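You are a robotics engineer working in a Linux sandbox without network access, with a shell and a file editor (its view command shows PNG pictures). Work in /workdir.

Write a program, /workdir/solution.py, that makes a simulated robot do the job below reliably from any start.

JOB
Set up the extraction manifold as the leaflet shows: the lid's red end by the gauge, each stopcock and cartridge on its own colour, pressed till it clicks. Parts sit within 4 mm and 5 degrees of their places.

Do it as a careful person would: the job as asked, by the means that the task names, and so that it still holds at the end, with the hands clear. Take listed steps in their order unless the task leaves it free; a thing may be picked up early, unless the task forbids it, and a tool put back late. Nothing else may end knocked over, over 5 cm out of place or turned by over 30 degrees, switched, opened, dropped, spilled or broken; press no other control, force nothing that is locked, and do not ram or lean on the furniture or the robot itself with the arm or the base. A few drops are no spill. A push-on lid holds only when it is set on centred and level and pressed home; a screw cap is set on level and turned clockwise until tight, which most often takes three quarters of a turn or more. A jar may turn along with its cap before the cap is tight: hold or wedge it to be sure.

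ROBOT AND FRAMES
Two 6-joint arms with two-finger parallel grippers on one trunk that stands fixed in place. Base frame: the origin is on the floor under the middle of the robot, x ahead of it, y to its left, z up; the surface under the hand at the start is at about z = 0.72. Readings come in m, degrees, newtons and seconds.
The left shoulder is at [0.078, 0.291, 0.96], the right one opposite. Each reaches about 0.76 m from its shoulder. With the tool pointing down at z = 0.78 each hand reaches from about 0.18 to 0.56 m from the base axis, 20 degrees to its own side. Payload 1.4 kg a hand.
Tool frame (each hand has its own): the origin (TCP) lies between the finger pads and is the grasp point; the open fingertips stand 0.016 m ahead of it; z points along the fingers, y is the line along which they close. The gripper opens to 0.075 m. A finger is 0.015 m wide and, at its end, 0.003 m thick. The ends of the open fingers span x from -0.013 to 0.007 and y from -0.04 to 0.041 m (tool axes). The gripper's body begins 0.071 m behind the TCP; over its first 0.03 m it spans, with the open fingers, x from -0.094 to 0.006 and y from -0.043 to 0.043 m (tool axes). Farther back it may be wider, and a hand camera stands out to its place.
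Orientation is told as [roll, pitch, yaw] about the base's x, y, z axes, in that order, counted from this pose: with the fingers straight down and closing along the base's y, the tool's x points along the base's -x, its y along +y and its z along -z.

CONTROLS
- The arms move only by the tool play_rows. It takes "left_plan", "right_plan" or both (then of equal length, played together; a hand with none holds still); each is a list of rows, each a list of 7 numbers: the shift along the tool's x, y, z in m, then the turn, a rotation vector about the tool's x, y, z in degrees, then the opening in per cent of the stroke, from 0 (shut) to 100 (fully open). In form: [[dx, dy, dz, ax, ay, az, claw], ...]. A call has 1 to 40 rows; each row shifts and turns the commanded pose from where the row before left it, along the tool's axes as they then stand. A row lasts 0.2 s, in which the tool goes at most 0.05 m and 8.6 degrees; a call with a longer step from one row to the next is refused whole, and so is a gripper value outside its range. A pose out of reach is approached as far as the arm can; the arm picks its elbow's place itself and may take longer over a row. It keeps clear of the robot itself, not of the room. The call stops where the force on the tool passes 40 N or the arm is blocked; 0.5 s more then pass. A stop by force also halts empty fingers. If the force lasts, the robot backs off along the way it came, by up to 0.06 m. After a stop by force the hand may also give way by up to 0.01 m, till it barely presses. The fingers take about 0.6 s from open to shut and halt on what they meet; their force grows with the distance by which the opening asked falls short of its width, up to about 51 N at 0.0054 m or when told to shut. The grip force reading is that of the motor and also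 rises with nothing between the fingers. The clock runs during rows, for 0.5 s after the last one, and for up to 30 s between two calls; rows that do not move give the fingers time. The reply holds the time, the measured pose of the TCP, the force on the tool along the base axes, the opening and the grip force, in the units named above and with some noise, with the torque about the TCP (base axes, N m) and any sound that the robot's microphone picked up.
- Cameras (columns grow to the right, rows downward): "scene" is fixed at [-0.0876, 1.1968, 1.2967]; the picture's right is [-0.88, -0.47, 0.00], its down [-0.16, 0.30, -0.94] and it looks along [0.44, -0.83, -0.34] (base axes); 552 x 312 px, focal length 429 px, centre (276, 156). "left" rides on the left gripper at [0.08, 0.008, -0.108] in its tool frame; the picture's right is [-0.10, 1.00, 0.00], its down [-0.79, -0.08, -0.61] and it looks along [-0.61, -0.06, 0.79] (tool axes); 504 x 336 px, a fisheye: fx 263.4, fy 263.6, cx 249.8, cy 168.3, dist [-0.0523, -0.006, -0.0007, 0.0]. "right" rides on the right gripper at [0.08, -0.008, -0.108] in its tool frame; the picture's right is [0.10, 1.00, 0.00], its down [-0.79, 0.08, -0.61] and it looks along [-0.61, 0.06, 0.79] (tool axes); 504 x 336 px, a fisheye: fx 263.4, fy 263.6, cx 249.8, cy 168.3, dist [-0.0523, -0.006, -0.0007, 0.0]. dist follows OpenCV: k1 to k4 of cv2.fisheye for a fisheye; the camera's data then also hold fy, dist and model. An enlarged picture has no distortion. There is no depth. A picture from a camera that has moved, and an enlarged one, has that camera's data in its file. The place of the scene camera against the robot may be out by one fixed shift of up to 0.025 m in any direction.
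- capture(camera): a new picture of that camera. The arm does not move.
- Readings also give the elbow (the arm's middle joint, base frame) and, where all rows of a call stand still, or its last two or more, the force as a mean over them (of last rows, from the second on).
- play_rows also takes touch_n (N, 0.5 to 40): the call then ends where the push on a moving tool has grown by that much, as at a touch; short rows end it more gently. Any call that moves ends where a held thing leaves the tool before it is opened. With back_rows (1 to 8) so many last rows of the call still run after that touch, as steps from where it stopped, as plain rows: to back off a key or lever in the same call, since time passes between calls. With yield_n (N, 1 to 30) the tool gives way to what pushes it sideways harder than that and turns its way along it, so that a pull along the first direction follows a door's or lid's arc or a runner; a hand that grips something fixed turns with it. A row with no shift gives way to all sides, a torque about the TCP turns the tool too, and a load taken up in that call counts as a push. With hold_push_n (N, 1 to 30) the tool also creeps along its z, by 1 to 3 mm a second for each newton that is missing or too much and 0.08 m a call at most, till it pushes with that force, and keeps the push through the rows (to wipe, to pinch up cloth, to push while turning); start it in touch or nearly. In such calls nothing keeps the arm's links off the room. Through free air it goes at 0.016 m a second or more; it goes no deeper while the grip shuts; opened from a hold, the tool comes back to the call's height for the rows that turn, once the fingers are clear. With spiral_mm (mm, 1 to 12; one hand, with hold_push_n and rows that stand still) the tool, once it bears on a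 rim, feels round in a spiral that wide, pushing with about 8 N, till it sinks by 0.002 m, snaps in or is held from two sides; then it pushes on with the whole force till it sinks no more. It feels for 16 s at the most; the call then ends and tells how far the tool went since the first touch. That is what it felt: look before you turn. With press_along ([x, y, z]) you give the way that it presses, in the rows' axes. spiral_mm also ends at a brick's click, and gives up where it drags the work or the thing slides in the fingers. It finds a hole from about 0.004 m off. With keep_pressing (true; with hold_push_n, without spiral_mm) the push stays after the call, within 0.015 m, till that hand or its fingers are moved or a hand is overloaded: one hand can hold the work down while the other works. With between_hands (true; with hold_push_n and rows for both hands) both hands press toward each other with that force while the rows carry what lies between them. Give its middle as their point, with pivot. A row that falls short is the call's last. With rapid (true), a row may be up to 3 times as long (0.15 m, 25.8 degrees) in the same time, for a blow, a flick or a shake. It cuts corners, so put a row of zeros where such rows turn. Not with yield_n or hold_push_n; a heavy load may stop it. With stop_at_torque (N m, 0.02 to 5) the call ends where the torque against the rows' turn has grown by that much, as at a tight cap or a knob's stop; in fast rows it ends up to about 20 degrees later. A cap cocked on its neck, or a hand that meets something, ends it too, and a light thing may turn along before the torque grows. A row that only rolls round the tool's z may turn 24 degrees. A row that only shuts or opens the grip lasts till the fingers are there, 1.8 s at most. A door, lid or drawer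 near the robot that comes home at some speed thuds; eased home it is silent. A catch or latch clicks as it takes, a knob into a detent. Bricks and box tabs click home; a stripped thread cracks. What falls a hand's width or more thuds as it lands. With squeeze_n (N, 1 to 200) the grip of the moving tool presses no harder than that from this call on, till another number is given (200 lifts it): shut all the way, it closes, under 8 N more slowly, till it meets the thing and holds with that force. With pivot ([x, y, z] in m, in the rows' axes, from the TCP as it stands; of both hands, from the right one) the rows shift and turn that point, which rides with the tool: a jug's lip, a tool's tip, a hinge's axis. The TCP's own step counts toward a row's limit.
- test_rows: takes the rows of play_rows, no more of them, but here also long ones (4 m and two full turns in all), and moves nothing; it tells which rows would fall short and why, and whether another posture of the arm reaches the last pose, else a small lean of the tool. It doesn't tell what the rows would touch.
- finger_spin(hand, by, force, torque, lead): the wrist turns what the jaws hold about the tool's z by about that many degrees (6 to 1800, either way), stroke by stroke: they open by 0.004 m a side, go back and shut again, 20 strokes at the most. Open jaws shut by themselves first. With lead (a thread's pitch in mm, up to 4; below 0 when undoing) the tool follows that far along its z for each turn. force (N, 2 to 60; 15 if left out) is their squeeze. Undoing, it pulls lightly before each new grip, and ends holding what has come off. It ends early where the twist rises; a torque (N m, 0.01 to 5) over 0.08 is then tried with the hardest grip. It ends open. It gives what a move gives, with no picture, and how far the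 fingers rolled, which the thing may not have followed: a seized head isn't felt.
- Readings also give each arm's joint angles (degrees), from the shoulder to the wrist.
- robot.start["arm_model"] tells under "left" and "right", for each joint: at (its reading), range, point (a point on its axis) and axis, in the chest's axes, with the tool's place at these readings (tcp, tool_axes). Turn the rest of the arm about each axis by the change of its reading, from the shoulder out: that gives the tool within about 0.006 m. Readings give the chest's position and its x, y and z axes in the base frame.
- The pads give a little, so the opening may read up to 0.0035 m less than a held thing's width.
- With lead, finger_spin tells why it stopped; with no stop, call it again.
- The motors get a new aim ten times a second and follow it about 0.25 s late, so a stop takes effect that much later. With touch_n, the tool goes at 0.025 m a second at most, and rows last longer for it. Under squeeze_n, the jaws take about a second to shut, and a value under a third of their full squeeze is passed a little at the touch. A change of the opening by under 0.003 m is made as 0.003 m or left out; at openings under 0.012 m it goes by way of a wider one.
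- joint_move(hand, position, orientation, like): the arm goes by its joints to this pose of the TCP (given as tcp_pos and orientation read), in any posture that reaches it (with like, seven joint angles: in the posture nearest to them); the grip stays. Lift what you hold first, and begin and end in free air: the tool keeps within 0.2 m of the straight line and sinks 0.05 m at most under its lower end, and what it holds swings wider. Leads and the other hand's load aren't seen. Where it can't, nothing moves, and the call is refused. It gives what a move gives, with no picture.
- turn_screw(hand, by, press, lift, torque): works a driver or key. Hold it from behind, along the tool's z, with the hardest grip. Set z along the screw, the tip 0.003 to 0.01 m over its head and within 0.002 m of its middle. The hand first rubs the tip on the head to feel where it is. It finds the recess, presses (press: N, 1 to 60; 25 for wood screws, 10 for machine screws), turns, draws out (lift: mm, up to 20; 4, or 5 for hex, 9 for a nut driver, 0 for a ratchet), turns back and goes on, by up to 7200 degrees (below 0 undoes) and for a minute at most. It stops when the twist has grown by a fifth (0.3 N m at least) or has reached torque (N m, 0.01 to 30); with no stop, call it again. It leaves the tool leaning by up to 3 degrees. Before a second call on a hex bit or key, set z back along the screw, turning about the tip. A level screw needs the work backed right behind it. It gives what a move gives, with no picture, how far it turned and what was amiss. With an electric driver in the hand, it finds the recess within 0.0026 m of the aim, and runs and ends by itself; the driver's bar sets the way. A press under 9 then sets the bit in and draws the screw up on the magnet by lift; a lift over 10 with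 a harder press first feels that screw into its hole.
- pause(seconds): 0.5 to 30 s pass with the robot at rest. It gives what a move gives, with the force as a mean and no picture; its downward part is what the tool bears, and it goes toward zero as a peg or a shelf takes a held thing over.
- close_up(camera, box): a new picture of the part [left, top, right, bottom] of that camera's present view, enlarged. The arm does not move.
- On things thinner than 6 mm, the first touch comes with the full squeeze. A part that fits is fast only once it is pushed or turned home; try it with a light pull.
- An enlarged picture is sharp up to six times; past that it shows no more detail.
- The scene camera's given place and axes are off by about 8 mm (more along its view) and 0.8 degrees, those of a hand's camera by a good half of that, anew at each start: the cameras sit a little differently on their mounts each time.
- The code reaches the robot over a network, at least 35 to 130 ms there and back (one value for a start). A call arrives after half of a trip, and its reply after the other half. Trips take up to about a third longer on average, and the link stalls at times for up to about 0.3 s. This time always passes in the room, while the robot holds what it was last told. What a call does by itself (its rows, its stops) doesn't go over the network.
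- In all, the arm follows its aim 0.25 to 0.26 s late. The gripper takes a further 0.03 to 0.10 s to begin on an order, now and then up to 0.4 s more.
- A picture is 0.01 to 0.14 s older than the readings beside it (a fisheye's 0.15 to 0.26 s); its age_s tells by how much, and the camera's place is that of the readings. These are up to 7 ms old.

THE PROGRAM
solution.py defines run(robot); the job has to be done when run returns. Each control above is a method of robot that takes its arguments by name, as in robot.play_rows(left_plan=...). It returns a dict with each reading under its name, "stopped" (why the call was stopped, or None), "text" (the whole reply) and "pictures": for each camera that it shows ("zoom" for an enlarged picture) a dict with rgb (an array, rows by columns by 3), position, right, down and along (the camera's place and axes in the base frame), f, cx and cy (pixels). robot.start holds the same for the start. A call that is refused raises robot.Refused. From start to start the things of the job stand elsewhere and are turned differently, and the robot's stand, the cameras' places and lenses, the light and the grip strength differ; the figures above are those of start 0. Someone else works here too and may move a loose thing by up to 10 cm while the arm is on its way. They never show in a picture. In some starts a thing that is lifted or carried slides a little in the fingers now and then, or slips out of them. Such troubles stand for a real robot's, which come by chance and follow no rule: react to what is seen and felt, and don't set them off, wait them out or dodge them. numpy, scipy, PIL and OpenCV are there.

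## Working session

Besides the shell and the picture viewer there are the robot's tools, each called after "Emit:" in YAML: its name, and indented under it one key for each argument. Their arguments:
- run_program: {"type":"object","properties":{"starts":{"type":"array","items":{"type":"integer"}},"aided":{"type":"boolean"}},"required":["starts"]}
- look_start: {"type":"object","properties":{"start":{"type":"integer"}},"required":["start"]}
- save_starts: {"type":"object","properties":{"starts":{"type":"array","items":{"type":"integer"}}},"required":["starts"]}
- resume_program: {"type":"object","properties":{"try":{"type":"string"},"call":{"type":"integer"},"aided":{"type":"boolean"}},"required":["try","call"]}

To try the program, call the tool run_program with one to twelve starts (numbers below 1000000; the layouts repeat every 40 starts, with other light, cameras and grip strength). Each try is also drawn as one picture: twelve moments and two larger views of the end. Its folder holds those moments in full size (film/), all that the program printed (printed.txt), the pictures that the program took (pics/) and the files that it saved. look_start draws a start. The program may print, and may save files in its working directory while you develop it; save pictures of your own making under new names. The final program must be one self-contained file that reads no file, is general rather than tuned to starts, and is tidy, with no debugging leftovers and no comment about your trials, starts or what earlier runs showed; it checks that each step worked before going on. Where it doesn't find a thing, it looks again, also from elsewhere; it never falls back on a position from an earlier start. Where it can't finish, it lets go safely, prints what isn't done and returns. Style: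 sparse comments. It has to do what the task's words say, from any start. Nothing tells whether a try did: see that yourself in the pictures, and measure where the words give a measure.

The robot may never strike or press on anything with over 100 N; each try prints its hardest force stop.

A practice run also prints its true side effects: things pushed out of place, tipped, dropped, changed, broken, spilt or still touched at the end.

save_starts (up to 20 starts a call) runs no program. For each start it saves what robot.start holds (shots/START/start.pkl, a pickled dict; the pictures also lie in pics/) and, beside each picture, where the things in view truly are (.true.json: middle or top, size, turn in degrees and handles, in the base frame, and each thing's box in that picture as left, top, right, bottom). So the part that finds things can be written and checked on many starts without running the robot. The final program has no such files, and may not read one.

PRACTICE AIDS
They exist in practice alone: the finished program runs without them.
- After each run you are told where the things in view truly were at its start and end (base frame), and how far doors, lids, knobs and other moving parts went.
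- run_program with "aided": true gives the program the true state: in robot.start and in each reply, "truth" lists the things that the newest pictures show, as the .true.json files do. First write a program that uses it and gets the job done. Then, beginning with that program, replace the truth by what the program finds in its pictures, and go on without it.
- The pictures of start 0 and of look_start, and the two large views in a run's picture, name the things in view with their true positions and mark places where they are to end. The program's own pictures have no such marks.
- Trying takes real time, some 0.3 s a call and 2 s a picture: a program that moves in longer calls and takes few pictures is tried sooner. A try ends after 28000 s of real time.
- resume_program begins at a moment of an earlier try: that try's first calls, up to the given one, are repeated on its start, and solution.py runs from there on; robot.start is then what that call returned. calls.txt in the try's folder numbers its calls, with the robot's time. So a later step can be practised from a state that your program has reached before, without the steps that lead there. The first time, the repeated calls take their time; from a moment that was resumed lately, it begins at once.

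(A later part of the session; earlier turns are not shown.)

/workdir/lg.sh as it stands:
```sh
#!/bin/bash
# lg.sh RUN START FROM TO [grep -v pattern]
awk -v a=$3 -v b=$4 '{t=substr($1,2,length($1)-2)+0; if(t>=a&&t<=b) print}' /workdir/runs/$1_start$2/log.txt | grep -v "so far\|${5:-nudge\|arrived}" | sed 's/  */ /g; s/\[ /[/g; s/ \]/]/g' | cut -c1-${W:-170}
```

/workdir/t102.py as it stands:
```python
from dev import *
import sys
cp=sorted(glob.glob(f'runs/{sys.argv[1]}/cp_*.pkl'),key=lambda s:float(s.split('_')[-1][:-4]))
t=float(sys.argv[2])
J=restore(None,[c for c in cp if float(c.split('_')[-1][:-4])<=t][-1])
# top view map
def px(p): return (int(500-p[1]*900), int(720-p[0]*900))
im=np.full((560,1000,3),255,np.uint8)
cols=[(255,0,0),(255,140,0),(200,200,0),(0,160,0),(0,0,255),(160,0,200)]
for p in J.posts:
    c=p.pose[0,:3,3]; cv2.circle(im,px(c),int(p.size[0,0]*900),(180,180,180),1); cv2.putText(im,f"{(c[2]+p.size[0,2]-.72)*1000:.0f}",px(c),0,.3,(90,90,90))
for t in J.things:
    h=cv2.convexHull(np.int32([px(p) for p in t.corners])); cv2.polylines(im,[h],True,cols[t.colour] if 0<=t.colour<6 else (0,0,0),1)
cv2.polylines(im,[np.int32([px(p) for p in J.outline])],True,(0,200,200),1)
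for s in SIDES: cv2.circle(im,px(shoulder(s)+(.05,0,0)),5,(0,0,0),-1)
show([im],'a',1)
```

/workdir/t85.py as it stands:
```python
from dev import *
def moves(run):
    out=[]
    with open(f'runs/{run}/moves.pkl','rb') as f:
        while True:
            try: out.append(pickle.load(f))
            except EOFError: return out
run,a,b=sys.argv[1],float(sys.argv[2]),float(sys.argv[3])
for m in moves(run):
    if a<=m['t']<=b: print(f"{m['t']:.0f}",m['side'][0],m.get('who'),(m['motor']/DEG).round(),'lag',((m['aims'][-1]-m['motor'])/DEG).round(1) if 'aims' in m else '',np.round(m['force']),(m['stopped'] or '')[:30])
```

Emit:
run_program:
  starts: [79,119,76,309,40,41,42,43,44,47,50,51]

```text
start 79: the program ran to its end; ended at 2322 s after 1254 calls; force stops 0; side effects: spe tap purple on the floor; picture: runs/030_start79/film.png
truly, at the start (base frame, m): vacuum tank middle [0.604, 0.054, 0.779], turned -91.0 degrees; vial carrier middle [0.629, 0.378, 0.753], turned 99.0 degrees; collection vial middle [0.525, 0.431, 0.773], turned -113.0 degrees; collection vial middle [0.51, 0.394, 0.773], turned -113.0 degrees; collection vial middle [0.494, 0.357, 0.773], turned -113.0 degrees; collection vial middle [0.479, 0.32, 0.773], turned -113.0 degrees; collection vial middle [0.463, 0.283, 0.773], turned -113.0 degrees; collection vial middle [0.448, 0.246, 0.773], turned -113.0 degrees; manifold lid middle [0.641, -0.332, 0.736], turned -80.0 degrees; red stopcock middle [0.339, -0.232, 0.726], turned -16.0 degrees; orange stopcock middle [0.51, -0.015, 0.728], turned 4.0 degrees; yellow stopcock middle [0.429, -0.416, 0.728], turned 155.0 degrees; green stopcock middle [0.376, -0.245, 0.728], turned 58.0 degrees; blue stopcock middle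 [0.414, -0.05, 0.726], turned 145.0 degrees; purple stopcock middle [0.33, -0.263, 0.726], turned -17.0 degrees; red cartridge middle [0.484, -0.184, 0.728], turned 6.0 degrees
truly, at the end (base frame, m): vacuum tank middle [0.604, 0.054, 0.779], turned -91.0 degrees; vial carrier middle [0.614, 0.046, 0.762], turned 89.0 degrees; collection vial middle [0.616, 0.133, 0.78], turned -129.0 degrees; collection vial middle [0.615, 0.099, 0.78], turned 177.0 degrees; collection vial middle [0.615, 0.064, 0.78], turned 171.0 degrees; collection vial middle [0.614, 0.027, 0.78], turned -115.0 degrees; collection vial middle [0.613, -0.008, 0.78], turned -147.0 degrees; manifold lid middle [0.614, 0.044, 0.846], turned -91.0 degrees; red stopcock middle [0.614, 0.131, 0.874], turned -92.0 degrees; orange stopcock middle [0.613, 0.096, 0.874], turned -92.0 degrees; yellow stopcock middle [0.612, 0.061, 0.874], turned -92.0 degrees; green stopcock middle [0.611, 0.026, 0.874], turned -91.0 degrees; blue stopcock middle [0.611, -0.009, 0.874], turned -90.0 degrees; purple stopcock middle [0.229, -0.338, 0.006], turned 176.0 degrees; red cartridge middle [0.616, 0.131, 0.922], turned -161.0 degrees; orange cartridge middle [0.616, 0.096, 0.922], turned -78.0 degrees
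FAILED not in place: purple stopcock
DONE 2322

start 119: the program ran to its end; ended at 2198 s after 1305 calls; force stops 0; side effects: none; picture: runs/030_start119/film.png
truly, at the start (base frame, m): vacuum tank middle [0.604, 0.054, 0.779], turned -91.0 degrees; vial carrier middle [0.629, 0.378, 0.753], turned 99.0 degrees; collection vial middle [0.525, 0.43, 0.773], turned -113.0 degrees; collection vial middle [0.51, 0.393, 0.773], turned -113.0 degrees; collection vial middle [0.494, 0.357, 0.773], turned -113.0 degrees; collection vial middle [0.479, 0.32, 0.773], turned -113.0 degrees; collection vial middle [0.464, 0.283, 0.773], turned -113.0 degrees; collection vial middle [0.448, 0.246, 0.773], turned -113.0 degrees; manifold lid middle [0.641, -0.332, 0.736], turned -80.0 degrees; red stopcock middle [0.339, -0.232, 0.726], turned -16.0 degrees; orange stopcock middle [0.51, -0.015, 0.728], turned 4.0 degrees; yellow stopcock middle [0.429, -0.416, 0.728], turned 155.0 degrees; green stopcock middle [0.376, -0.245, 0.728], turned 58.0 degrees; blue stopcock middle [0.414, -0.05, 0.726], turned 145.0 degrees; purple stopcock middle [0.33, -0.263, 0.726], turned -17.0 degrees; red cartridge middle [0.483, -0.184, 0.728], turned 6.0 degrees
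truly, at the end (base frame, m): vacuum tank middle [0.605, 0.054, 0.779], turned -92.0 degrees; vial carrier middle [0.614, 0.043, 0.762], turned 88.0 degrees; collection vial middle [0.61, -0.045, 0.78], turned -175.0 degrees; collection vial middle [0.615, 0.13, 0.78], turned -136.0 degrees; collection vial middle [0.614, 0.095, 0.78], turned -128.0 degrees; collection vial middle [0.613, 0.06, 0.78], turned -127.0 degrees; collection vial middle [0.612, 0.025, 0.78], turned -113.0 degrees; collection vial middle [0.611, -0.009, 0.78], turned -143.0 degrees; manifold lid middle [0.616, 0.044, 0.846], turned -91.0 degrees; red stopcock middle [0.615, 0.132, 0.874], turned -93.0 degrees; orange stopcock middle [0.614, 0.097, 0.874], turned -92.0 degrees; yellow stopcock middle [0.613, 0.062, 0.874], turned -93.0 degrees; green stopcock middle [0.612, 0.027, 0.874], turned -91.0 degrees; blue stopcock middle [0.612, -0.008, 0.874], turned -91.0 degrees; purple stopcock middle [0.611, -0.043, 0.874], turned -90.0 degrees; red cartridge middle [0.617, 0.131, 0.922], turned -160.0 degrees
DONE 2198

start 76: the program ran to its end; ended at 1770 s after 1120 calls; force stops 0; side effects: none; picture: runs/030_start76/film.png
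truly, at the start (base frame, m): vacuum tank middle [0.441, 0.189, 0.779], turned 8.0 degrees; vial carrier middle [0.549, 0.479, 0.753], turned -51.0 degrees; collection vial middle [0.355, 0.534, 0.773], turned -81.0 degrees; collection vial middle [0.362, 0.494, 0.773], turned -81.0 degrees; collection vial middle [0.368, 0.455, 0.773], turned -81.0 degrees; collection vial middle [0.374, 0.415, 0.773], turned -81.0 degrees; collection vial middle [0.381, 0.376, 0.773], turned -81.0 degrees; collection vial middle [0.387, 0.336, 0.773], turned -81.0 degrees; manifold lid middle [0.701, -0.149, 0.736], turned -107.0 degrees; red stopcock middle [0.409, -0.115, 0.726], turned -7.0 degrees; orange stopcock middle [0.424, 0.033, 0.728], turned -168.0 degrees; yellow stopcock middle [0.336, -0.323, 0.728], turned -57.0 degrees; green stopcock middle [0.297, -0.042, 0.728], turned -88.0 degrees; blue stopcock middle [0.402, -0.063, 0.726], turned 147.0 degrees; purple stopcock middle [0.323, -0.203, 0.726], turned -179.0 degrees; red cartridge middle [0.463, -0.085, 0.763], turned -90.0 degrees
truly, at the end (base frame, m): vacuum tank middle [0.441, 0.189, 0.779], turned 8.0 degrees; vial carrier middle [0.449, 0.201, 0.762], turned -173.0 degrees; collection vial middle [0.535, 0.213, 0.78], turned -128.0 degrees; collection vial middle [0.501, 0.209, 0.78], turned -128.0 degrees; collection vial middle [0.362, 0.19, 0.78], turned -113.0 degrees; collection vial middle [0.465, 0.204, 0.78], turned -143.0 degrees; collection vial middle [0.431, 0.2, 0.78], turned -105.0 degrees; collection vial middle [0.398, 0.195, 0.78], turned -105.0 degrees; manifold lid middle [0.449, 0.201, 0.846], turned 8.0 degrees; red stopcock middle [0.363, 0.186, 0.874], turned 8.0 degrees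; orange stopcock middle [0.397, 0.191, 0.874], turned 8.0 degrees; yellow stopcock middle [0.432, 0.196, 0.874], turned 9.0 degrees; green stopcock middle [0.467, 0.2, 0.874], turned 8.0 degrees; blue stopcock middle [0.501, 0.205, 0.874], turned 7.0 degrees; purple stopcock middle [0.536, 0.21, 0.874], turned 8.0 degrees; red cartridge middle [0.362, 0.189, 0.922], turned -50.0 degrees
DONE 1770

start 309: the program ran to its end; ended at 1596 s after 1005 calls; force stops 0; side effects: none; picture: runs/030_start309/film.png
truly, at the start (base frame, m): vacuum tank middle [0.45, 0.155, 0.779], turned -180.0 degrees; vial carrier middle [0.512, 0.397, 0.753], turned 95.0 degrees; collection vial middle [0.411, 0.503, 0.773], turned -87.0 degrees; collection vial middle [0.413, 0.463, 0.773], turned -87.0 degrees; collection vial middle [0.415, 0.423, 0.773], turned -87.0 degrees; collection vial middle [0.417, 0.383, 0.773], turned -87.0 degrees; collection vial middle [0.419, 0.344, 0.773], turned -87.0 degrees; collection vial middle [0.421, 0.304, 0.773], turned -87.0 degrees; manifold lid middle [0.738, -0.08, 0.736], turned 90.0 degrees; red stopcock middle [0.285, -0.239, 0.726], turned 171.0 degrees; orange stopcock middle [0.468, 0.032, 0.728], turned 86.0 degrees; yellow stopcock middle [0.354, -0.32, 0.728], turned -23.0 degrees; green stopcock middle [0.309, -0.142, 0.728], turned -28.0 degrees; blue stopcock middle [0.307, -0.026, 0.728], turned 54.0 degrees; purple stopcock middle [0.317, -0.251, 0.726], turned -118.0 degrees; red cartridge middle [0.415, -0.117, 0.729], turned -96.0 degrees
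truly, at the end (base frame, m): vacuum tank middle [0.45, 0.155, 0.779], turned -180.0 degrees; vial carrier middle [0.438, 0.146, 0.762], turned 0.0 degrees; collection vial middle [0.526, 0.146, 0.78], turned -143.0 degrees; collection vial middle [0.49, 0.145, 0.78], turned -135.0 degrees; collection vial middle [0.455, 0.146, 0.78], turned -127.0 degrees; collection vial middle [0.35, 0.146, 0.78], turned -158.0 degrees; collection vial middle [0.42, 0.146, 0.78], turned -112.0 degrees; collection vial middle [0.385, 0.146, 0.78], turned -113.0 degrees; manifold lid middle [0.44, 0.145, 0.846], turned -180.0 degrees; red stopcock middle [0.528, 0.147, 0.874], turned 179.0 degrees; orange stopcock middle [0.493, 0.147, 0.874], turned 179.0 degrees; yellow stopcock middle [0.458, 0.147, 0.874], turned -179.0 degrees; green stopcock middle [0.423, 0.147, 0.874], turned 178.0 degrees; blue stopcock middle [0.388, 0.147, 0.874], turned 180.0 degrees; purple stopcock middle [0.353, 0.147, 0.874], turned -180.0 degrees; red cartridge middle [0.528, 0.145, 0.922], turned -132.0 degrees
DONE 1596

start 40: the program ran to its end; ended at 1721 s after 1048 calls; force stops 0; side effects: none; picture: runs/030_start40/film.png
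truly, at the start (base frame, m): vacuum tank middle [0.518, 0.132, 0.779], turned 0.0 degrees; vial carrier middle [0.533, 0.354, 0.753], turned -98.0 degrees; collection vial middle [0.32, 0.447, 0.773], turned -79.0 degrees; collection vial middle [0.328, 0.408, 0.773], turned -79.0 degrees; collection vial middle [0.335, 0.369, 0.773], turned -79.0 degrees; collection vial middle [0.343, 0.329, 0.773], turned -79.0 degrees; collection vial middle [0.351, 0.29, 0.773], turned -79.0 degrees; collection vial middle [0.358, 0.251, 0.773], turned -79.0 degrees; manifold lid middle [0.638, -0.128, 0.736], turned 140.0 degrees; red stopcock middle [0.407, -0.112, 0.728], turned -39.0 degrees; orange stopcock middle [0.329, 0.094, 0.728], turned -88.0 degrees; yellow stopcock middle [0.386, -0.321, 0.728], turned 159.0 degrees; green stopcock middle [0.365, -0.105, 0.749], turned -90.0 degrees; blue stopcock middle [0.302, -0.007, 0.728], turned 24.0 degrees; purple stopcock middle [0.413, -0.228, 0.728], turned -49.0 degrees; red cartridge middle [0.468, -0.028, 0.763], turned -89.0 degrees
truly, at the end (base frame, m): vacuum tank middle [0.518, 0.132, 0.779], turned 0.0 degrees; vial carrier middle [0.527, 0.145, 0.762], turned -180.0 degrees; collection vial middle [0.616, 0.146, 0.78], turned -127.0 degrees; collection vial middle [0.546, 0.146, 0.78], turned -119.0 degrees; collection vial middle [0.581, 0.146, 0.78], turned -119.0 degrees; collection vial middle [0.511, 0.145, 0.78], turned -104.0 degrees; collection vial middle [0.475, 0.145, 0.78], turned -96.0 degrees; collection vial middle [0.44, 0.145, 0.78], turned -97.0 degrees; manifold lid middle [0.528, 0.142, 0.846], turned 0.0 degrees; red stopcock middle [0.44, 0.139, 0.874], turned 0.0 degrees;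 orange stopcock middle [0.475, 0.14, 0.874], turned 1.0 degrees; yellow stopcock middle [0.51, 0.14, 0.874], turned 1.0 degrees; green stopcock middle [0.545, 0.14, 0.874], turned -2.0 degrees; blue stopcock middle [0.58, 0.14, 0.874], turned 2.0 degrees; purple stopcock middle [0.615, 0.14, 0.874], turned 1.0 degrees; red cartridge middle [0.44, 0.142, 0.922], turned -60.0 degrees
DONE 1721

start 41: the program ran to its end; ended at 1418 s after 970 calls; force stops 0; side effects: none; picture: runs/030_start41/film.png
truly, at the start (base frame, m): vacuum tank middle [0.473, 0.193, 0.779], turned -180.0 degrees; vial carrier middle [0.552, 0.501, 0.753], turned 106.0 degrees; collection vial middle [0.425, 0.564, 0.773], turned -107.0 degrees; collection vial middle [0.414, 0.526, 0.773], turned -107.0 degrees; collection vial middle [0.402, 0.487, 0.773], turned -107.0 degrees; collection vial middle [0.391, 0.449, 0.773], turned -107.0 degrees; collection vial middle [0.379, 0.411, 0.773], turned -107.0 degrees; collection vial middle [0.368, 0.372, 0.773], turned -107.0 degrees; manifold lid middle [0.682, -0.005, 0.736], turned -91.0 degrees; red stopcock middle [0.28, -0.011, 0.728], turned -67.0 degrees; orange stopcock middle [0.292, 0.133, 0.728], turned -108.0 degrees; yellow stopcock middle [0.305, -0.068, 0.728], turned 48.0 degrees; green stopcock middle [0.33, -0.006, 0.728], turned 140.0 degrees; blue stopcock middle [0.299, 0.077, 0.726], turned 27.0 degrees; purple stopcock middle [0.286, -0.156, 0.726], turned 38.0 degrees; red cartridge middle [0.471, 0.001, 0.763], turned -88.0 degrees
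truly, at the end (base frame, m): vacuum tank middle [0.473, 0.193, 0.779], turned -180.0 degrees; vial carrier middle [0.461, 0.181, 0.762], turned 0.0 degrees; collection vial middle [0.549, 0.182, 0.78], turned -149.0 degrees; collection vial middle [0.478, 0.181, 0.78], turned -149.0 degrees; collection vial middle [0.513, 0.181, 0.78], turned -149.0 degrees; collection vial middle [0.443, 0.182, 0.78], turned -120.0 degrees; collection vial middle [0.408, 0.18, 0.78], turned -134.0 degrees; collection vial middle [0.373, 0.182, 0.78], turned -127.0 degrees; manifold lid middle [0.463, 0.183, 0.846], turned -180.0 degrees; red stopcock middle [0.55, 0.186, 0.874], turned 179.0 degrees; orange stopcock middle [0.515, 0.186, 0.874], turned -178.0 degrees; yellow stopcock middle [0.48, 0.186, 0.874], turned -179.0 degrees; green stopcock middle [0.445, 0.185, 0.874], turned -179.0 degrees; blue stopcock middle [0.41, 0.185, 0.874], turned -180.0 degrees; purple stopcock middle [0.375, 0.185, 0.874], turned -179.0 degrees; red cartridge middle [0.55, 0.183, 0.922], turned 169.0 degrees
DONE 1418

start 42: the program ran to its end; ended at 1737 s after 1025 calls; force stops 0; side effects: spe cartridge yellow on the floor; picture: runs/030_start42/film.png
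truly, at the start (base frame, m): vacuum tank middle [0.429, 0.156, 0.779], turned 175.0 degrees; vial carrier middle [0.544, 0.439, 0.753], turned 88.0 degrees; collection vial middle [0.347, 0.463, 0.773], turned -59.0 degrees; collection vial middle [0.367, 0.428, 0.773], turned -59.0 degrees; collection vial middle [0.387, 0.394, 0.773], turned -59.0 degrees; collection vial middle [0.408, 0.36, 0.773], turned -59.0 degrees; collection vial middle [0.428, 0.325, 0.773], turned -59.0 degrees; collection vial middle [0.449, 0.291, 0.773], turned -59.0 degrees; manifold lid middle [0.64, -0.184, 0.736], turned -168.0 degrees; red stopcock middle [0.365, -0.145, 0.749], turned -90.0 degrees; orange stopcock middle [0.308, 0.046, 0.728], turned -74.0 degrees; yellow stopcock middle [0.334, -0.31, 0.728], turned 29.0 degrees; green stopcock middle [0.297, -0.037, 0.728], turned 64.0 degrees; blue stopcock middle [0.365, -0.065, 0.749], turned -90.0 degrees; purple stopcock middle [0.316, -0.223, 0.728], turned -61.0 degrees; red cartridge middle [0.474, -0.084, 0.763], turned -93.0 degrees
truly, at the end (base frame, m): vacuum tank middle [0.427, 0.131, 0.779], turned 177.0 degrees; vial carrier middle [0.415, 0.123, 0.762], turned -3.0 degrees; collection vial middle [0.467, 0.121, 0.78], turned -107.0 degrees; collection vial middle [0.502, 0.119, 0.78], turned -92.0 degrees; collection vial middle [0.327, 0.129, 0.78], turned -95.0 degrees; collection vial middle [0.432, 0.122, 0.78], turned -86.0 degrees; collection vial middle [0.397, 0.125, 0.78], turned -93.0 degrees; collection vial middle [0.362, 0.127, 0.78], turned -86.0 degrees; manifold lid middle [0.417, 0.12, 0.846], turned 177.0 degrees; red stopcock middle [0.505, 0.118, 0.874], turned 176.0 degrees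; orange stopcock middle [0.47, 0.12, 0.874], turned 176.0 degrees; yellow stopcock middle [0.435, 0.122, 0.874], turned 177.0 degrees; green stopcock middle [0.4, 0.124, 0.874], turned 177.0 degrees; blue stopcock middle [0.365, 0.126, 0.874], turned 177.0 degrees; purple stopcock middle [0.33, 0.128, 0.874], turned 178.0 degrees; red cartridge middle [0.505, 0.115, 0.922], turned -75.0 degrees
FAILED not in place: yellow cartridge
DONE 1737

start 43: the program ran to its end; ended at 1774 s after 1173 calls; force stops 0; side effects: none; picture: runs/030_start43/film.png
truly, at the start (base frame, m): vacuum tank middle [0.44, 0.241, 0.779], turned 162.0 degrees; vial carrier middle [0.544, 0.522, 0.753], turned -90.0 degrees; collection vial middle [0.421, 0.654, 0.773], turned -94.0 degrees; collection vial middle [0.418, 0.614, 0.773], turned -94.0 degrees; collection vial middle [0.415, 0.574, 0.773], turned -94.0 degrees; collection vial middle [0.412, 0.534, 0.773], turned -94.0 degrees; collection vial middle [0.41, 0.494, 0.773], turned -94.0 degrees; collection vial middle [0.407, 0.454, 0.773], turned -94.0 degrees; manifold lid middle [0.647, -0.073, 0.736], turned -8.0 degrees; red stopcock middle [0.32, -0.039, 0.728], turned 124.0 degrees; orange stopcock middle [0.327, 0.106, 0.728], turned -20.0 degrees; yellow stopcock middle [0.364, -0.187, 0.728], turned 87.0 degrees; green stopcock middle [0.403, -0.012, 0.728], turned -169.0 degrees; blue stopcock middle [0.308, 0.027, 0.726], turned -52.0 degrees; purple stopcock middle [0.307, -0.137, 0.726], turned 49.0 degrees; red cartridge middle [0.428, 0.037, 0.729], turned -83.0 degrees
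truly, at the end (base frame, m): vacuum tank middle [0.44, 0.241, 0.779], turned 162.0 degrees; vial carrier middle [0.426, 0.234, 0.762], turned 163.0 degrees; collection vial middle [0.341, 0.26, 0.78], turned -159.0 degrees; collection vial middle [0.509, 0.209, 0.78], turned -159.0 degrees; collection vial middle [0.476, 0.219, 0.78], turned -151.0 degrees; collection vial middle [0.443, 0.228, 0.78], turned -152.0 degrees; collection vial middle [0.409, 0.239, 0.78], turned -144.0 degrees; collection vial middle [0.375, 0.249, 0.78], turned -130.0 degrees; manifold lid middle [0.428, 0.234, 0.846], turned 162.0 degrees; red stopcock middle [0.513, 0.21, 0.874], turned 156.0 degrees; orange stopcock middle [0.479, 0.221, 0.874], turned 163.0 degrees; yellow stopcock middle [0.446, 0.232, 0.874], turned 157.0 degrees; green stopcock middle [0.412, 0.242, 0.874], turned 172.0 degrees; blue stopcock middle [0.379, 0.253, 0.874], turned 162.0 degrees; purple stopcock middle [0.346, 0.263, 0.874], turned 162.0 degrees; red cartridge middle [0.511, 0.208, 0.922], turned -119.0 degrees
DONE 1774

start 44: the program ran to its end; ended at 1579 s after 1025 calls; force stops 0; side effects: none; picture: runs/030_start44/film.png
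truly, at the start (base frame, m): vacuum tank middle [0.474, 0.153, 0.779], turned 177.0 degrees; vial carrier middle [0.554, 0.471, 0.753], turned -104.0 degrees; collection vial middle [0.417, 0.496, 0.773], turned -107.0 degrees; collection vial middle [0.405, 0.458, 0.773], turned -107.0 degrees; collection vial middle [0.393, 0.42, 0.773], turned -107.0 degrees; collection vial middle [0.382, 0.381, 0.773], turned -107.0 degrees; collection vial middle [0.37, 0.343, 0.773], turned -107.0 degrees; collection vial middle [0.358, 0.305, 0.773], turned -107.0 degrees; manifold lid middle [0.659, -0.153, 0.736], turned 4.0 degrees; red stopcock middle [0.329, -0.2, 0.726], turned -44.0 degrees; orange stopcock middle [0.401, -0.059, 0.726], turned -170.0 degrees; yellow stopcock middle [0.356, -0.303, 0.728], turned -83.0 degrees; green stopcock middle [0.384, 0.022, 0.728], turned -18.0 degrees; blue stopcock middle [0.303, 0.025, 0.726], turned 128.0 degrees; purple stopcock middle [0.365, -0.185, 0.749], turned -90.0 degrees; red cartridge middle [0.463, -0.085, 0.763], turned -90.0 degrees
truly, at the end (base frame, m): vacuum tank middle [0.474, 0.153, 0.779], turned 177.0 degrees; vial carrier middle [0.461, 0.145, 0.762], turned 177.0 degrees; collection vial middle [0.548, 0.14, 0.78], turned -152.0 degrees; collection vial middle [0.513, 0.142, 0.78], turned -145.0 degrees; collection vial middle [0.478, 0.144, 0.78], turned -145.0 degrees; collection vial middle [0.444, 0.146, 0.78], turned -130.0 degrees; collection vial middle [0.408, 0.148, 0.78], turned -137.0 degrees; collection vial middle [0.373, 0.15, 0.78], turned -130.0 degrees; manifold lid middle [0.464, 0.144, 0.846], turned 177.0 degrees; red stopcock middle [0.552, 0.142, 0.874], turned 177.0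 degrees; orange stopcock middle [0.517, 0.144, 0.874], turned 176.0 degrees; yellow stopcock middle [0.482, 0.145, 0.874], turned 176.0 degrees; green stopcock middle [0.447, 0.147, 0.874], turned 176.0 degrees; blue stopcock middle [0.412, 0.149, 0.874], turned 176.0 degrees; purple stopcock middle [0.377, 0.151, 0.874], turned 178.0 degrees; red cartridge middle [0.551, 0.139, 0.922], turned -59.0 degrees
DONE 1579

start 47: the program ran to its end; ended at 1546 s after 1005 calls; force stops 0; side effects: none; picture: runs/030_start47/film.png
truly, at the start (base frame, m): vacuum tank middle [0.448, 0.201, 0.779], turned 1.0 degrees; vial carrier middle [0.564, 0.427, 0.753], turned -96.0 degrees; collection vial middle [0.426, 0.541, 0.773], turned -92.0 degrees; collection vial middle [0.424, 0.501, 0.773], turned -92.0 degrees; collection vial middle [0.423, 0.462, 0.773], turned -92.0 degrees; collection vial middle [0.421, 0.422, 0.773], turned -92.0 degrees; collection vial middle [0.419, 0.382, 0.773], turned -92.0 degrees; collection vial middle [0.417, 0.342, 0.773], turned -92.0 degrees; manifold lid middle [0.652, -0.129, 0.736], turned -155.0 degrees; red stopcock middle [0.294, -0.15, 0.728], turned -27.0 degrees; orange stopcock middle [0.403, 0.041, 0.726], turned -46.0 degrees; yellow stopcock middle [0.336, -0.248, 0.726], turned -126.0 degrees; green stopcock middle [0.365, -0.105, 0.749], turned -90.0 degrees; blue stopcock middle [0.505, 0.046, 0.728], turned 44.0 degrees; purple stopcock middle [0.365, -0.185, 0.749], turned -90.0 degrees; red cartridge middle [0.48, -0.052, 0.763], turned -90.0 degrees
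truly, at the end (base frame, m): vacuum tank middle [0.448, 0.202, 0.779], turned 1.0 degrees; vial carrier middle [0.456, 0.213, 0.762], turned -179.0 degrees; collection vial middle [0.368, 0.212, 0.78], turned -142.0 degrees; collection vial middle [0.543, 0.214, 0.78], turned -128.0 degrees; collection vial middle [0.508, 0.214, 0.78], turned -134.0 degrees; collection vial middle [0.473, 0.214, 0.78], turned -103.0 degrees; collection vial middle [0.438, 0.212, 0.78], turned -112.0 degrees; collection vial middle [0.403, 0.212, 0.78], turned -112.0 degrees; manifold lid middle [0.458, 0.213, 0.846], turned 1.0 degrees; red stopcock middle [0.37, 0.209, 0.874], turned 0.0 degrees; orange stopcock middle [0.405, 0.209, 0.874], turned 0.0 degrees; yellow stopcock middle [0.44, 0.21, 0.874], turned 2.0 degrees; green stopcock middle [0.475, 0.21, 0.874], turned 2.0 degrees; blue stopcock middle [0.51, 0.211, 0.874], turned 2.0 degrees; purple stopcock middle [0.545, 0.212, 0.874], turned 2.0 degrees; red cartridge middle [0.37, 0.211, 0.922], turned -52.0 degrees
DONE 1546

start 50: the program ran to its end; ended at 1434 s after 922 calls; force stops 0; side effects: none; picture: runs/030_start50/film.png
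truly, at the start (base frame, m): vacuum tank middle [0.452, 0.254, 0.779], turned -173.0 degrees; vial carrier middle [0.536, 0.53, 0.753], turned -89.0 degrees; collection vial middle [0.419, 0.634, 0.773], turned -99.0 degrees; collection vial middle [0.413, 0.594, 0.773], turned -99.0 degrees; collection vial middle [0.406, 0.555, 0.773], turned -99.0 degrees; collection vial middle [0.4, 0.515, 0.773], turned -99.0 degrees; collection vial middle [0.394, 0.476, 0.773], turned -99.0 degrees; collection vial middle [0.387, 0.437, 0.773], turned -99.0 degrees; manifold lid middle [0.623, -0.095, 0.736], turned -53.0 degrees; red stopcock middle [0.305, -0.075, 0.728], turned 143.0 degrees; orange stopcock middle [0.301, 0.115, 0.728], turned 28.0 degrees; yellow stopcock middle [0.311, -0.152, 0.728], turned -149.0 degrees; green stopcock middle [0.311, -0.005, 0.728], turned 26.0 degrees; blue stopcock middle [0.365, 0.035, 0.749], turned -90.0 degrees; purple stopcock middle [0.328, -0.077, 0.728], turned 153.0 degrees; red cartridge middle [0.463, 0.015, 0.763], turned -90.0 degrees
truly, at the end (base frame, m): vacuum tank middle [0.452, 0.254, 0.779], turned -173.0 degrees; vial carrier middle [0.441, 0.243, 0.762], turned -173.0 degrees; collection vial middle [0.354, 0.233, 0.78], turned -143.0 degrees; collection vial middle [0.527, 0.255, 0.78], turned -149.0 degrees; collection vial middle [0.492, 0.25, 0.78], turned -142.0 degrees; collection vial middle [0.458, 0.246, 0.78], turned -142.0 degrees; collection vial middle [0.423, 0.241, 0.78], turned -136.0 degrees; collection vial middle [0.388, 0.237, 0.78], turned -127.0 degrees; manifold lid middle [0.443, 0.241, 0.846], turned -173.0 degrees; red stopcock middle [0.529, 0.255, 0.874], turned -172.0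 degrees; orange stopcock middle [0.495, 0.25, 0.874], turned -173.0 degrees; yellow stopcock middle [0.46, 0.246, 0.874], turned -174.0 degrees; green stopcock middle [0.425, 0.241, 0.874], turned -173.0 degrees; blue stopcock middle [0.391, 0.237, 0.874], turned -174.0 degrees; purple stopcock middle [0.356, 0.233, 0.874], turned -174.0 degrees; red cartridge middle [0.53, 0.252, 0.922], turned -54.0 degrees
DONE 1434

start 51: the program ran to its end; ended at 1379 s after 853 calls; force stops 0; side effects: none; picture: runs/030_start51/film.png
truly, at the start (base frame, m): vacuum tank middle [0.477, 0.175, 0.779], turned 180.0 degrees; vial carrier middle [0.59, 0.512, 0.753], turned 78.0 degrees; collection vial middle [0.419, 0.543, 0.773], turned -118.0 degrees; collection vial middle [0.401, 0.507, 0.773], turned -118.0 degrees; collection vial middle [0.382, 0.472, 0.773], turned -118.0 degrees; collection vial middle [0.363, 0.436, 0.773], turned -118.0 degrees; collection vial middle [0.345, 0.401, 0.773], turned -118.0 degrees; collection vial middle [0.326, 0.366, 0.773], turned -118.0 degrees; manifold lid middle [0.627, -0.103, 0.736], turned -111.0 degrees; red stopcock middle [0.417, -0.024, 0.728], turned -147.0 degrees; orange stopcock middle [0.365, 0.075, 0.749], turned -90.0 degrees; yellow stopcock middle [0.367, -0.088, 0.749], turned -21.0 degrees; green stopcock middle [0.285, -0.033, 0.728], turned -172.0 degrees; blue stopcock middle [0.296, 0.091, 0.728], turned -163.0 degrees; purple stopcock middle [0.418, -0.11, 0.728], turned 29.0 degrees; red cartridge middle [0.484, 0.027, 0.763], turned -91.0 degrees
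truly, at the end (base frame, m): vacuum tank middle [0.477, 0.175, 0.779], turned 180.0 degrees; vial carrier middle [0.465, 0.165, 0.762], turned 0.0 degrees; collection vial middle [0.552, 0.164, 0.78], turned -159.0 degrees; collection vial middle [0.517, 0.166, 0.78], turned -164.0 degrees; collection vial middle [0.482, 0.166, 0.78], turned -166.0 degrees; collection vial middle [0.447, 0.166, 0.78], turned -172.0 degrees; collection vial middle [0.411, 0.166, 0.78], turned -150.0 degrees; collection vial middle [0.376, 0.166, 0.78], turned -158.0 degrees; manifold lid middle [0.466, 0.164, 0.846], turned 180.0 degrees; red stopcock middle [0.554, 0.167, 0.874], turned 179.0 degrees; orange stopcock middle [0.519, 0.167, 0.874], turned -180.0 degrees; yellow stopcock middle [0.483, 0.167, 0.874], turned -172.0 degrees; green stopcock middle [0.449, 0.167, 0.874], turned -180.0 degrees; blue stopcock middle [0.414, 0.167, 0.874], turned -180.0 degrees; purple stopcock middle [0.379, 0.167, 0.874], turned 180.0 degrees; red cartridge middle [0.554, 0.164, 0.922], turned -58.0 degrees
DONE 1379
```

```bash
cd /workdir; mv src_029 src_030; W=1200 python3 sm.py 030
```

```text
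S40: |c02@42 l20^,,,,,*OK |v05@114 l0^.*OK |v05@157 l15^.*OK |v05@200 l15^.*OK |v05@238 l30^.*OK |v05@282 l30^..*OK |v05@350 l30^.*OK |l02@422 r50^ l20^OK |rs05@562 [can't be reached] |os05@565 r-180^ [can't be set down with] |ys05@602 r70^.* l15^.OK |gs05@696 l30^.OK |bs05@755 r70 [is not where it was]? r80^.* l62^.OK |ps05@900 r-180^ l55 l70^.* l55^. <stopped in row 4 (left hand)>OK |rs05@1059 [can't be reached] |os05@1059? l-180^ l-50 l-60^.* l15^..OK |rs46@1240 [can't be reached]? r90^.* l15^.OK |rc05@1364 l-50^.OK |oc05@1418 r80^.OK |yc05@1469 l-30^.OK |gc05@1522 r80^. <stopped in row 5 (right hand>OK |bc05@1575 l-42^.OK |pc05@1632 l-42^.OK END@1721 cpu138
S41: |c02@40 l20^,,,,,*OK |v05@123 l0^.*OK |v05@166 l0^.*OK |v05@199 l0^.*OK |v05@237 l15^.*OK |v05@281 l15^.*OK |v05@314 l30^.*OK |l02@355 [can't be reached] |l02@355 [can't be reached] |l42@355 [can't be reached]? r50^ l0^OK |rs05@502 r90^.* l30^.OK |os05@592 l-180^ l70^.* l30^.OK |ys05@711 r70^.* l30^.OK |gs05@799 l70^.* l30^.OK |bs05@884 l70^.* l30^..OK |ps05@983 r70^.* l30^.OK |rc05@1067 l-42^.OK |oc05@1122 l-60^.OK |yc05@1169 l-90^ l-42^.OK |gc05@1242 r70^.OK |bc05@1292 l-60^.OK |pc05@1344 l-42^.OK END@1418 cpu117
S42: |c02@42 l10^,,,,,*OK |v05@113 l15^.*OK |v05@155 l15^.*OK |v05@191 l15^.*OK |v05@227 l15^.*OK |v05@270 l15^.*OK |v05@309 l15^.*OK |l02@352 r40^OK |rs05@448 l30^.OK |os05@494 r90^.* l30^.OK |ys05@591 r70^.* l30^.OK |gs05@685 r90^.* l15^.OK |bs05@776 l0^.OK |ps05@819 r-180^ l55^.* l45^.OK |rc05@944 l-30^.OK |oc05@988 r80^.OK |yc05@1035 r105^ <heard: thud, thud> l-42 [is not where it was]???? [can't be reached] |gc05@1132 r62^.OK |bc05@1181 r-30^...OK |pc05@1262 r-30^.OK |yc05@1303 [can't be reached] |yc46@1303 [can't be reached]? l-50 [is not where it was]??????? [is nowhere to be seen] |yc34@1537???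 l-50 [is not where it was]??????? [is nowhere to be seen] END@1737 cpu198
S43: |c02@43 l30 [is not where it was]? l10^,,,,,*OK |v05@132 l15^..*OK |v05@186 l30^.*OK |v05@233 l30^.*OK |v05@279 l30^.*OK |v05@320 l30^.*OK |v05@355 l15^.*OK |l02@399 r50^ l0^OK |rs05@518 l70^..* l30^..OK |os05@635 l-180^ l-60 r70^.* l15^.OK |ys05@758 l-60^..* l30^..OK |gs05@898 r-60^ l62 l70^.* l30^. [hand is far from its a].OK |bs05@1066 l80^...* l0^.OK |ps05@1200 r70^.* l0^.OK |rc05@1306 l-60 [fingers landed on some]? l-60^...OK |oc05@1396 l-50^.OK |yc05@1472 l-42^.OK |gc05@1520 r120^ l-42^.OK |bc05@1600 r-42^.* l-42^..OK |pc05@1716 l-42^.OK END@1774 cpu140
S44: |c02@40 l20^,,,,,*OK |v05@106 l0^.*OK |v05@150 l0^.*OK |v05@188 l0^.*OK |v05@226 l15^.*OK |v05@260 l15^.*OK |v05@296 l30^.*OK |l02@331 r40^ l0^OK |rs05@452 r-50^.* l30^.* l30^.OK |os05@590 l-75 r90^ <stopped in row 4 (right hand> [stopcock left fingers]? r90 l-75^ r90^.* l30^.OK |ys05@776 r80^.* l30^.OK |gs05@873 l-180^ l-50 r90^.* l30^.OK |bs05@1004 r-180^ l55 l70^.* l15^.OK |ps05@1140 l30^.OK |rc05@1210 l-30^.OK |oc05@1259 r70^.OK |yc05@1305 l70^.OK |gc05@1388 r90^.OK |bc05@1437 l-42^.OK |pc05@1511 r-50^.OK END@1579 cpu139
S47: |c02@41 l10^,,,,,*OK |v05@112 l0^.*OK |v05@163 l0^.*OK |v05@197 l0^.*OK |v05@233 l15^.*OK |v05@277 l15^.*OK |v05@320 l15^.*OK |l02@356 r40^ l0^OK |rs05@484 r80^.* l0^.OK |os05@575 r-50^..* l30^.OK |ys05@700 l-60 r70^.* l0^..OK |gs05@830 l15^.OK |bs05@885 r80^.* l30^.OK |ps05@995 l30^..OK |rc05@1078 l-42^.OK |oc05@1123 r-42^.* l-50 l-42^.OK |yc05@1220 l-30^.OK |gc05@1281 r-42^.* l-42^.OK |bc05@1363 l-42^.OK |pc05@1436 r-50^.* l-42^.OK END@1546 cpu113
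S50: |c02@42 l20^,,,,,*OK |v05@115 l15^.*OK |v05@160 l15^.*OK |v05@194 l15^.*OK |v05@230 l15^.*OK |v05@269 l15^.*OK |v05@308 l15^.*OK |l02@350 l50^ l0^OK |rs05@508 l80^.* l30^.OK |os05@616 r90^.* l15^.OK |ys05@725 r70^.* l30^.OK |gs05@811 r70^.* l15^.OK |bs05@916 l0^.OK |ps05@969 l80^ l70^.* l0^.OK |rc05@1092 l-42^.OK |oc05@1131 l-42^.OK |yc05@1185 l80^.OK |gc05@1230 r-42^.* l-42^.OK |bc05@1326 l-42^.OK |pc05@1370 l-42^.OK END@1434 cpu106
S51: |c02@42 l40^,,,,,*OK |v05@110 l15^.*OK |v05@159 l0^.*OK |v05@195 l0^.*OK |v05@237 l15^.*OK |v05@276 l15^.*OK |v05@320 l30^.*OK |l02@361 r50^OK |rs05@466 r90^.* l30^.OK |os05@563 l55^.OK |ys05@608 l30^.* l30^.OK |gs05@707 l80^.* l30^.OK |bs05@796 l70^.* l30^..OK |ps05@887 l-60^.* l0^.OK |rc05@991 l-50 [fingers landed on some] l-42^.OK |oc05@1053 r-42^.* l-42^.OK |yc05@1164 l-30^.OK |gc05@1211 l-42^.OK |bc05@1259 l-42^.OK |pc05@1305 l-30^.OK END@1379 cpu101
S76: |c02@42 l0^,,,,,*OK |v05@116 l0^.*OK |v05@165 l0^.*OK |v05@201 l0^.*OK |v05@240 l15^..*OK |v05@298 l15^.*OK |v05@338 l15^...*OK |l02@413 r55^ l0^OK |rs05@559 r-50^.* l0^.OK |os05@658 l-180^ l62 l80^.* l0^.OK |ys05@788 r80^..* l0^.OK |gs05@891 r90 [is not where it was]? r80 l80^.* l15^.OK |bs05@1017 r90^.* l15^.OK |ps05@1097 l-50^..* l15^.OK |rc05@1228 l-42^.OK |oc05@1283 r80^.OK |yc05@1334 l-42^.OK |gc05@1375 l-60^.OK |bc05@1426 r-42^.* l-42^.OK |pc05@1519? r105 [fingers landed on some]? r80 r90 [fingers landed on some]? r80 r105 [fingers landed on some]? r80^ l62^.OK END@1770 cpu144
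S79: |c02@44 l40^,,,,,*OK |v05@127 l45^.*OK |v05@181 l45^.*OK |v05@232 l45^.*OK |v05@275 l45^.*OK |v05@328 l30^.*OK |v05@392 l45^.*OK |l02@453 r50^ l50^OK |rs05@588 r-90^ <heard: thud> r55 r62^.* l30^.OK |os05@752 r90^.* l45^.OK |ys05@854 r70^.* l45^. <stopped in row 4 (left hand)>OK |gs05@958 r-60^ <stopped in row 5 (right hand> [stopcock left fingers]? r70 r80^.* l45^.* r55^. <stopped in row 7 (right hand> <stopped in row 12 (right han>OK |bs05@1192 r90^.* r70^. <stopped in row 4 (right hand> <stopped in row 7 (right hand>OK |ps05@1287 r80 [is not where it was]??????? [is nowhere to be seen] |ps05@1454??????? [is nowhere to be seen] |ps46@1603??????? [is nowhere to be seen] |ps34@1750??????? [is nowhere to be seen] |rc05@1909 r-75^ l62^.OK |oc05@1986 r-42^ l62^.OK |yc05@2087 l132^ l70^.OK |gc05@2167 r-75^ l70^.OK |bc05@2255 r80^. <stopped in row 4 (right hand>OK END@2322 cpu178
S119: |c02@41 l40^,,,,,,,,,,,,,,, [did not go right down] l10 [is not where it was]? l20^ l40^,,,,,*OK |v05@348 l45^.*OK |v05@387 l45^.*OK |v05@424 l45^.*OK |v05@458 l45^.*OK |v05@490 l45^.*OK |v05@540 l45^.*OK |l02@603 r50^ l55^OK |rs05@743???? r-75^ l62 l70^.* l62^. <stopped in row 4 (left hand)> <stopped in row 7 (left hand)>OK |os05@933 l-75^ [fingers did not close ] r105 [is not where it was]? l-180 [fingers landed on some] l-90^ r70^.* l45^.. <stopped in row 4 (left hand)>OK |ys05@1155 r70^..* l45^. <stopped in row 4 (left hand)>OK |gs05@1276 r-60^ r70^ l-50^.* l45 l55^. <stopped in row 4 (left hand)> <stopped in row 7 (left hand)>OK |bs05@1450 r80^. <stopped in row 4 (right hand> <stopped in row 7 (right hand>OK |ps05@1509 r-50 [is not where it was]?????? r70^. <stopped in row 4 (right hand> <stopped in row 7 (right hand>OK |rc05@1698 r-75^ l62^.OK |oc05@1778 r-42^ l62 [is not where it was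]? l62^.OK |yc05@1879 l132^ l70^.OK |gc05@1972 r70^. <stopped in row 4 (right hand>OK |bc05@2020 r80 [fingers landed on some]? r70^. <stopped in row 4 (right hand>OK |pc05@2100 r-42^ r70^.OK END@2198 cpu171
S309: |c02@42 l10^,,,,,*OK |v05@113 l0^.*OK |v05@155 l0^.*OK |v05@197 l0^.*OK |v05@235 l15^.*OK |v05@272 l15^.*OK |v05@316 l30^.*OK |l02@355 [can't be reached] |l02@355 [can't be reached] |l42@355 [can't be reached]? r55^ l0^OK |rs05@556 r70^.* l30^.OK |os05@645 l-60^.* l15^..OK |ys05@746 r-180^ r80^.* l30^.OK |gs05@871 r90^..* l30^.OK |bs05@984 r80^.* l15^.OK |ps05@1083 r-90^ l-60 l-50^.* l0^.OK |rc05@1208 l-42^.OK |oc05@1250 r-42^ l62^.OK |yc05@1335 l-50^.OK |gc05@1396 r-75^ l-42^.OK |bc05@1476 r-42^.OK |pc05@1528 r-60^.OK END@1596 cpu128
```

```bash
cd /workdir; W=170 ./lg.sh 030 42 1033 1132 "nudge\|arrived\|anchored" | head -60; python3 t85.py 030_start42 1040 1075; python3 t102.py 030_start42 1036; cp v/a.png v/map.png
```

```text
[1035] CHECKPOINT orange cartridge call 678 cpu 90 wall 1509
[1035] == yellow cartridge 0 5
[1035] leg right 7.245 tilt 105 [4.54 7.86 32.22] w0.015 to None [0.31 -0.07 0.73]
[1035] travel right 18 [25.75 60.7 55.1 56.84 73.61 -66.99]
[1042] fit117 spot yellow cartridge q0.73 [-0.22 -0.46 0.01] [-0.11 0. -0.19]
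[1042] fit118 rack cartridge rack q0.66 [0.33 -0.81 -4.51] [-0.18 0.18 -0.23]
[1045] fit119 spot yellow cartridge q0.71 0.75/266 0.69/279 [-0.21 -0.32 -0.12] [-0.04 -0. -0.03]
[1045] fit120 rack cartridge rack q0.58 [-0.28 0.35 -0.17] [-0.15 -0.05 -0.11]
[1048] aimed 3 [1.47 0.72] [0.03 -0.7 -0.02]
[1051] aimed 1 [0.53 0.09] [0.01 -0.8 -0.13]
[1054] shut 0.0139 [0.9 0. 1.01] -0.00784
[1055] fit121 hold yellow cartridge q0.63 [-0.07 0.89 -0.23] [-0.33 -0.02 -0.01]
[1055] seat 0.3846 None -145 0
[1055] travel right 16 [42.54 60.92 70.73 72.78 65.79 -79.94]
[1063] lowered [2.95 2.13 1.74]
[1066] SAYS heard: thud, thud
[1066] leave 0 -0.05 -0.1 -0.3 -2
[1067] leg left 0.9678 tilt -42 [6.06 3.5 37.51] w0.015 to yellow stopcock [0.44 0.14 0.88]
[1067] travel right 17 [25. -22. 112. 75. 90. 0.]
[1071] travel left 17 [53.1 24.53 134.56 -23.62 84.7 -4.47]
[1076] fit122 spot yellow cartridge q0.05 [-13.07 1.17 -0.63] [0.18 -0.45 9.34]
[1076] TROUBLE the yellow cartridge is not where it was [0.3 -0.04 0.73]
[1076] watch left -0.5412
[1076] travel left 28 [31.36 40.28 73.62 70.27 66.73 112.49]
[1083] watch left -0.2468
[1083] travel left 15 [32.67 26.73 93.69 62.43 67.05 18.28]
[1087] watch right -0.2428
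[1087] travel right 9 [21.61 3.17 124.53 47.46 67.45 39.44]
[1090] fit123 search yellow cartridge q0.28 0.30/81 [42.42 184. 196.38] [90.62 -29.53 -74.69]
[1090] watch left -0.4463
[1090] travel left 22 [39.15 40.68 65.02 76.16 85.67 -105.84]
[1096] watch left -0.2436
[1096] travel left 14 [41.72 19.91 96.64 60.05 88.36 -13.15]
[1100] watch right -0.1865
[1100] travel left 8 [25. -22. 112. 75. 90. 0.]
[1102] travel right 9 [12.53 12. 129.66 28.09 51.37 77.96]
[1105] fit124 search yellow cartridge q0.27 0.42/5 0.55/2 [200.05 169.73 124.15] [-27.38 16.14 59.26]
[1105] watch right -0.2835
[1105] travel right 12 [-18.04 36.01 87.25 77.43 64.49 107.91]
[1110] watch right -0.2457
[1110] travel right 12 [21.24 30.81 83.45 78.34 91.95 89.44]
[1113] watch right -0.2727
[1113] travel right 15 [12.5 -0.67 121.3 56.42 88.61 -11.73]
[1117] fit125 search yellow cartridge q0.13 0.22/40 0.04/36 0.00/2 [172.38 -216.96 31.61] [-56.69 106.27 129.71]
[1117] watch left -1.055
[1117] travel left 21 [35.51 60.01 38.92 63.73 104.46 -109.83]
[1124] watch left -0.3548
[1124] travel left 6 [37.98 58.94 37.57 77.71 106.53 -76.29]
[1128] watch left -0.8898
[1128] travel left 6 [42.26 56.65 42.15 68.59 102.07 -102.45]
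[1132] fit126 search yellow cartridge q0.39 0.33/12 0.49/19 0.46/12 [137.08 177.18 123.77] [-33.25 33.17 32.3]
[1132] STUCK the yellow cartridge can't be reached
[1132] == green cartridge 0 5
[1132] leg right 2.639 tilt 62 [10.46 1.38 31.4] w0.015 to green stopcock [0.4 0.15 0.88]
[1132] travel right 17 [-14.3 45.05 95.52 49.75 66.91 68.4]
1042 r None [ 26.  61.  53.  58.  73. -69.] lag  [-4. -1.  0.] 
1045 r follow [ 26.  63.  57.  53.  73. -69.] lag [-0.2  0.5  1.8 -1.5 -0.7 -0.2] [-2. -1.  3.] 
1046 r nudge [ 26.  63.  57.  54.  73. -70.] lag [-0.   0.5  1.6  0.4 -0.5 -0.1] [1. 1. 1.] 
1047 r nudge [ 26.  63.  57.  54.  73. -69.] lag [-0.   0.5  1.6 -1.3 -0.5  1. ] [-3. -1.  1.] 
1048 r nudge [ 26.  63.  57.  54.  73. -69.] lag [-0.   0.4  1.6 -1.7 -0.6  0.9] [-6. -2.  2.] 
1050 r follow [ 26.  65.  57.  51.  73. -69.] lag [-0.   0.8  1.9 -1.4 -0.3  0.6] [-0.  1.  2.] 
1051 r nudge [ 26.  65.  57.  50.  73. -69.] lag [ 0.   0.8  1.6 -1.2  0.8  0.7] [1. 1. 3.] 
1052 r follow [ 26.  66.  57.  50.  73. -69.] lag [ 0.   1.5  0.6 -0.6  0.2  0.4] [0. 0. 2.] 
1054 r grip [ 26.  66.  57.  50.  73. -69.] lag [ 0.   1.4  0.6 -0.5  0.2  0.4] [-3. -1.  4.] 
1055 r follow [ 26.  65.  55.  53.  73. -69.] lag [ 0.  -2.4  0.2  0.1  0.1  0.3] [-0.  0. -2.] 
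1060 r None [ 43.  61.  70.  73.  65. -82.] lag  [-0.  0.  2.] 
1062 r follow [ 43.  62.  70.  73.  65. -82.] lag [ 0.2  1.   1.1 -0.6 -1.   0. ] [ 0. -0.  2.] 
1063 r press [ 43.  63.  70.  73.  65. -83.] lag [-0.2  1.5  1.4 -3.2 -0.9 -0.8] [-1. -1.  6.] 
1064 r press [ 43.  63.  70.  73.  65. -82.] lag [ 0.1  0.1  0.6 -1.1 -0.1  0.2] [-1. -1.  2.] 
1066 r grip [ 43.  63.  70.  75.  65. -82.] lag [ 0.1  0.2  0.6 -3.   0.3 -0.1] [-0. -1.  3.] 
1067 r follow [ 43.  61.  70.  77.  65. -82.] lag [ 0.2 -1.8 -0.5  1.   0.2  0.1] [ 0.  0. -2.] 
1071 r None [ 25. -22. 112.  74.  90.  -2.] lag  [2. 2. 2.] 
```

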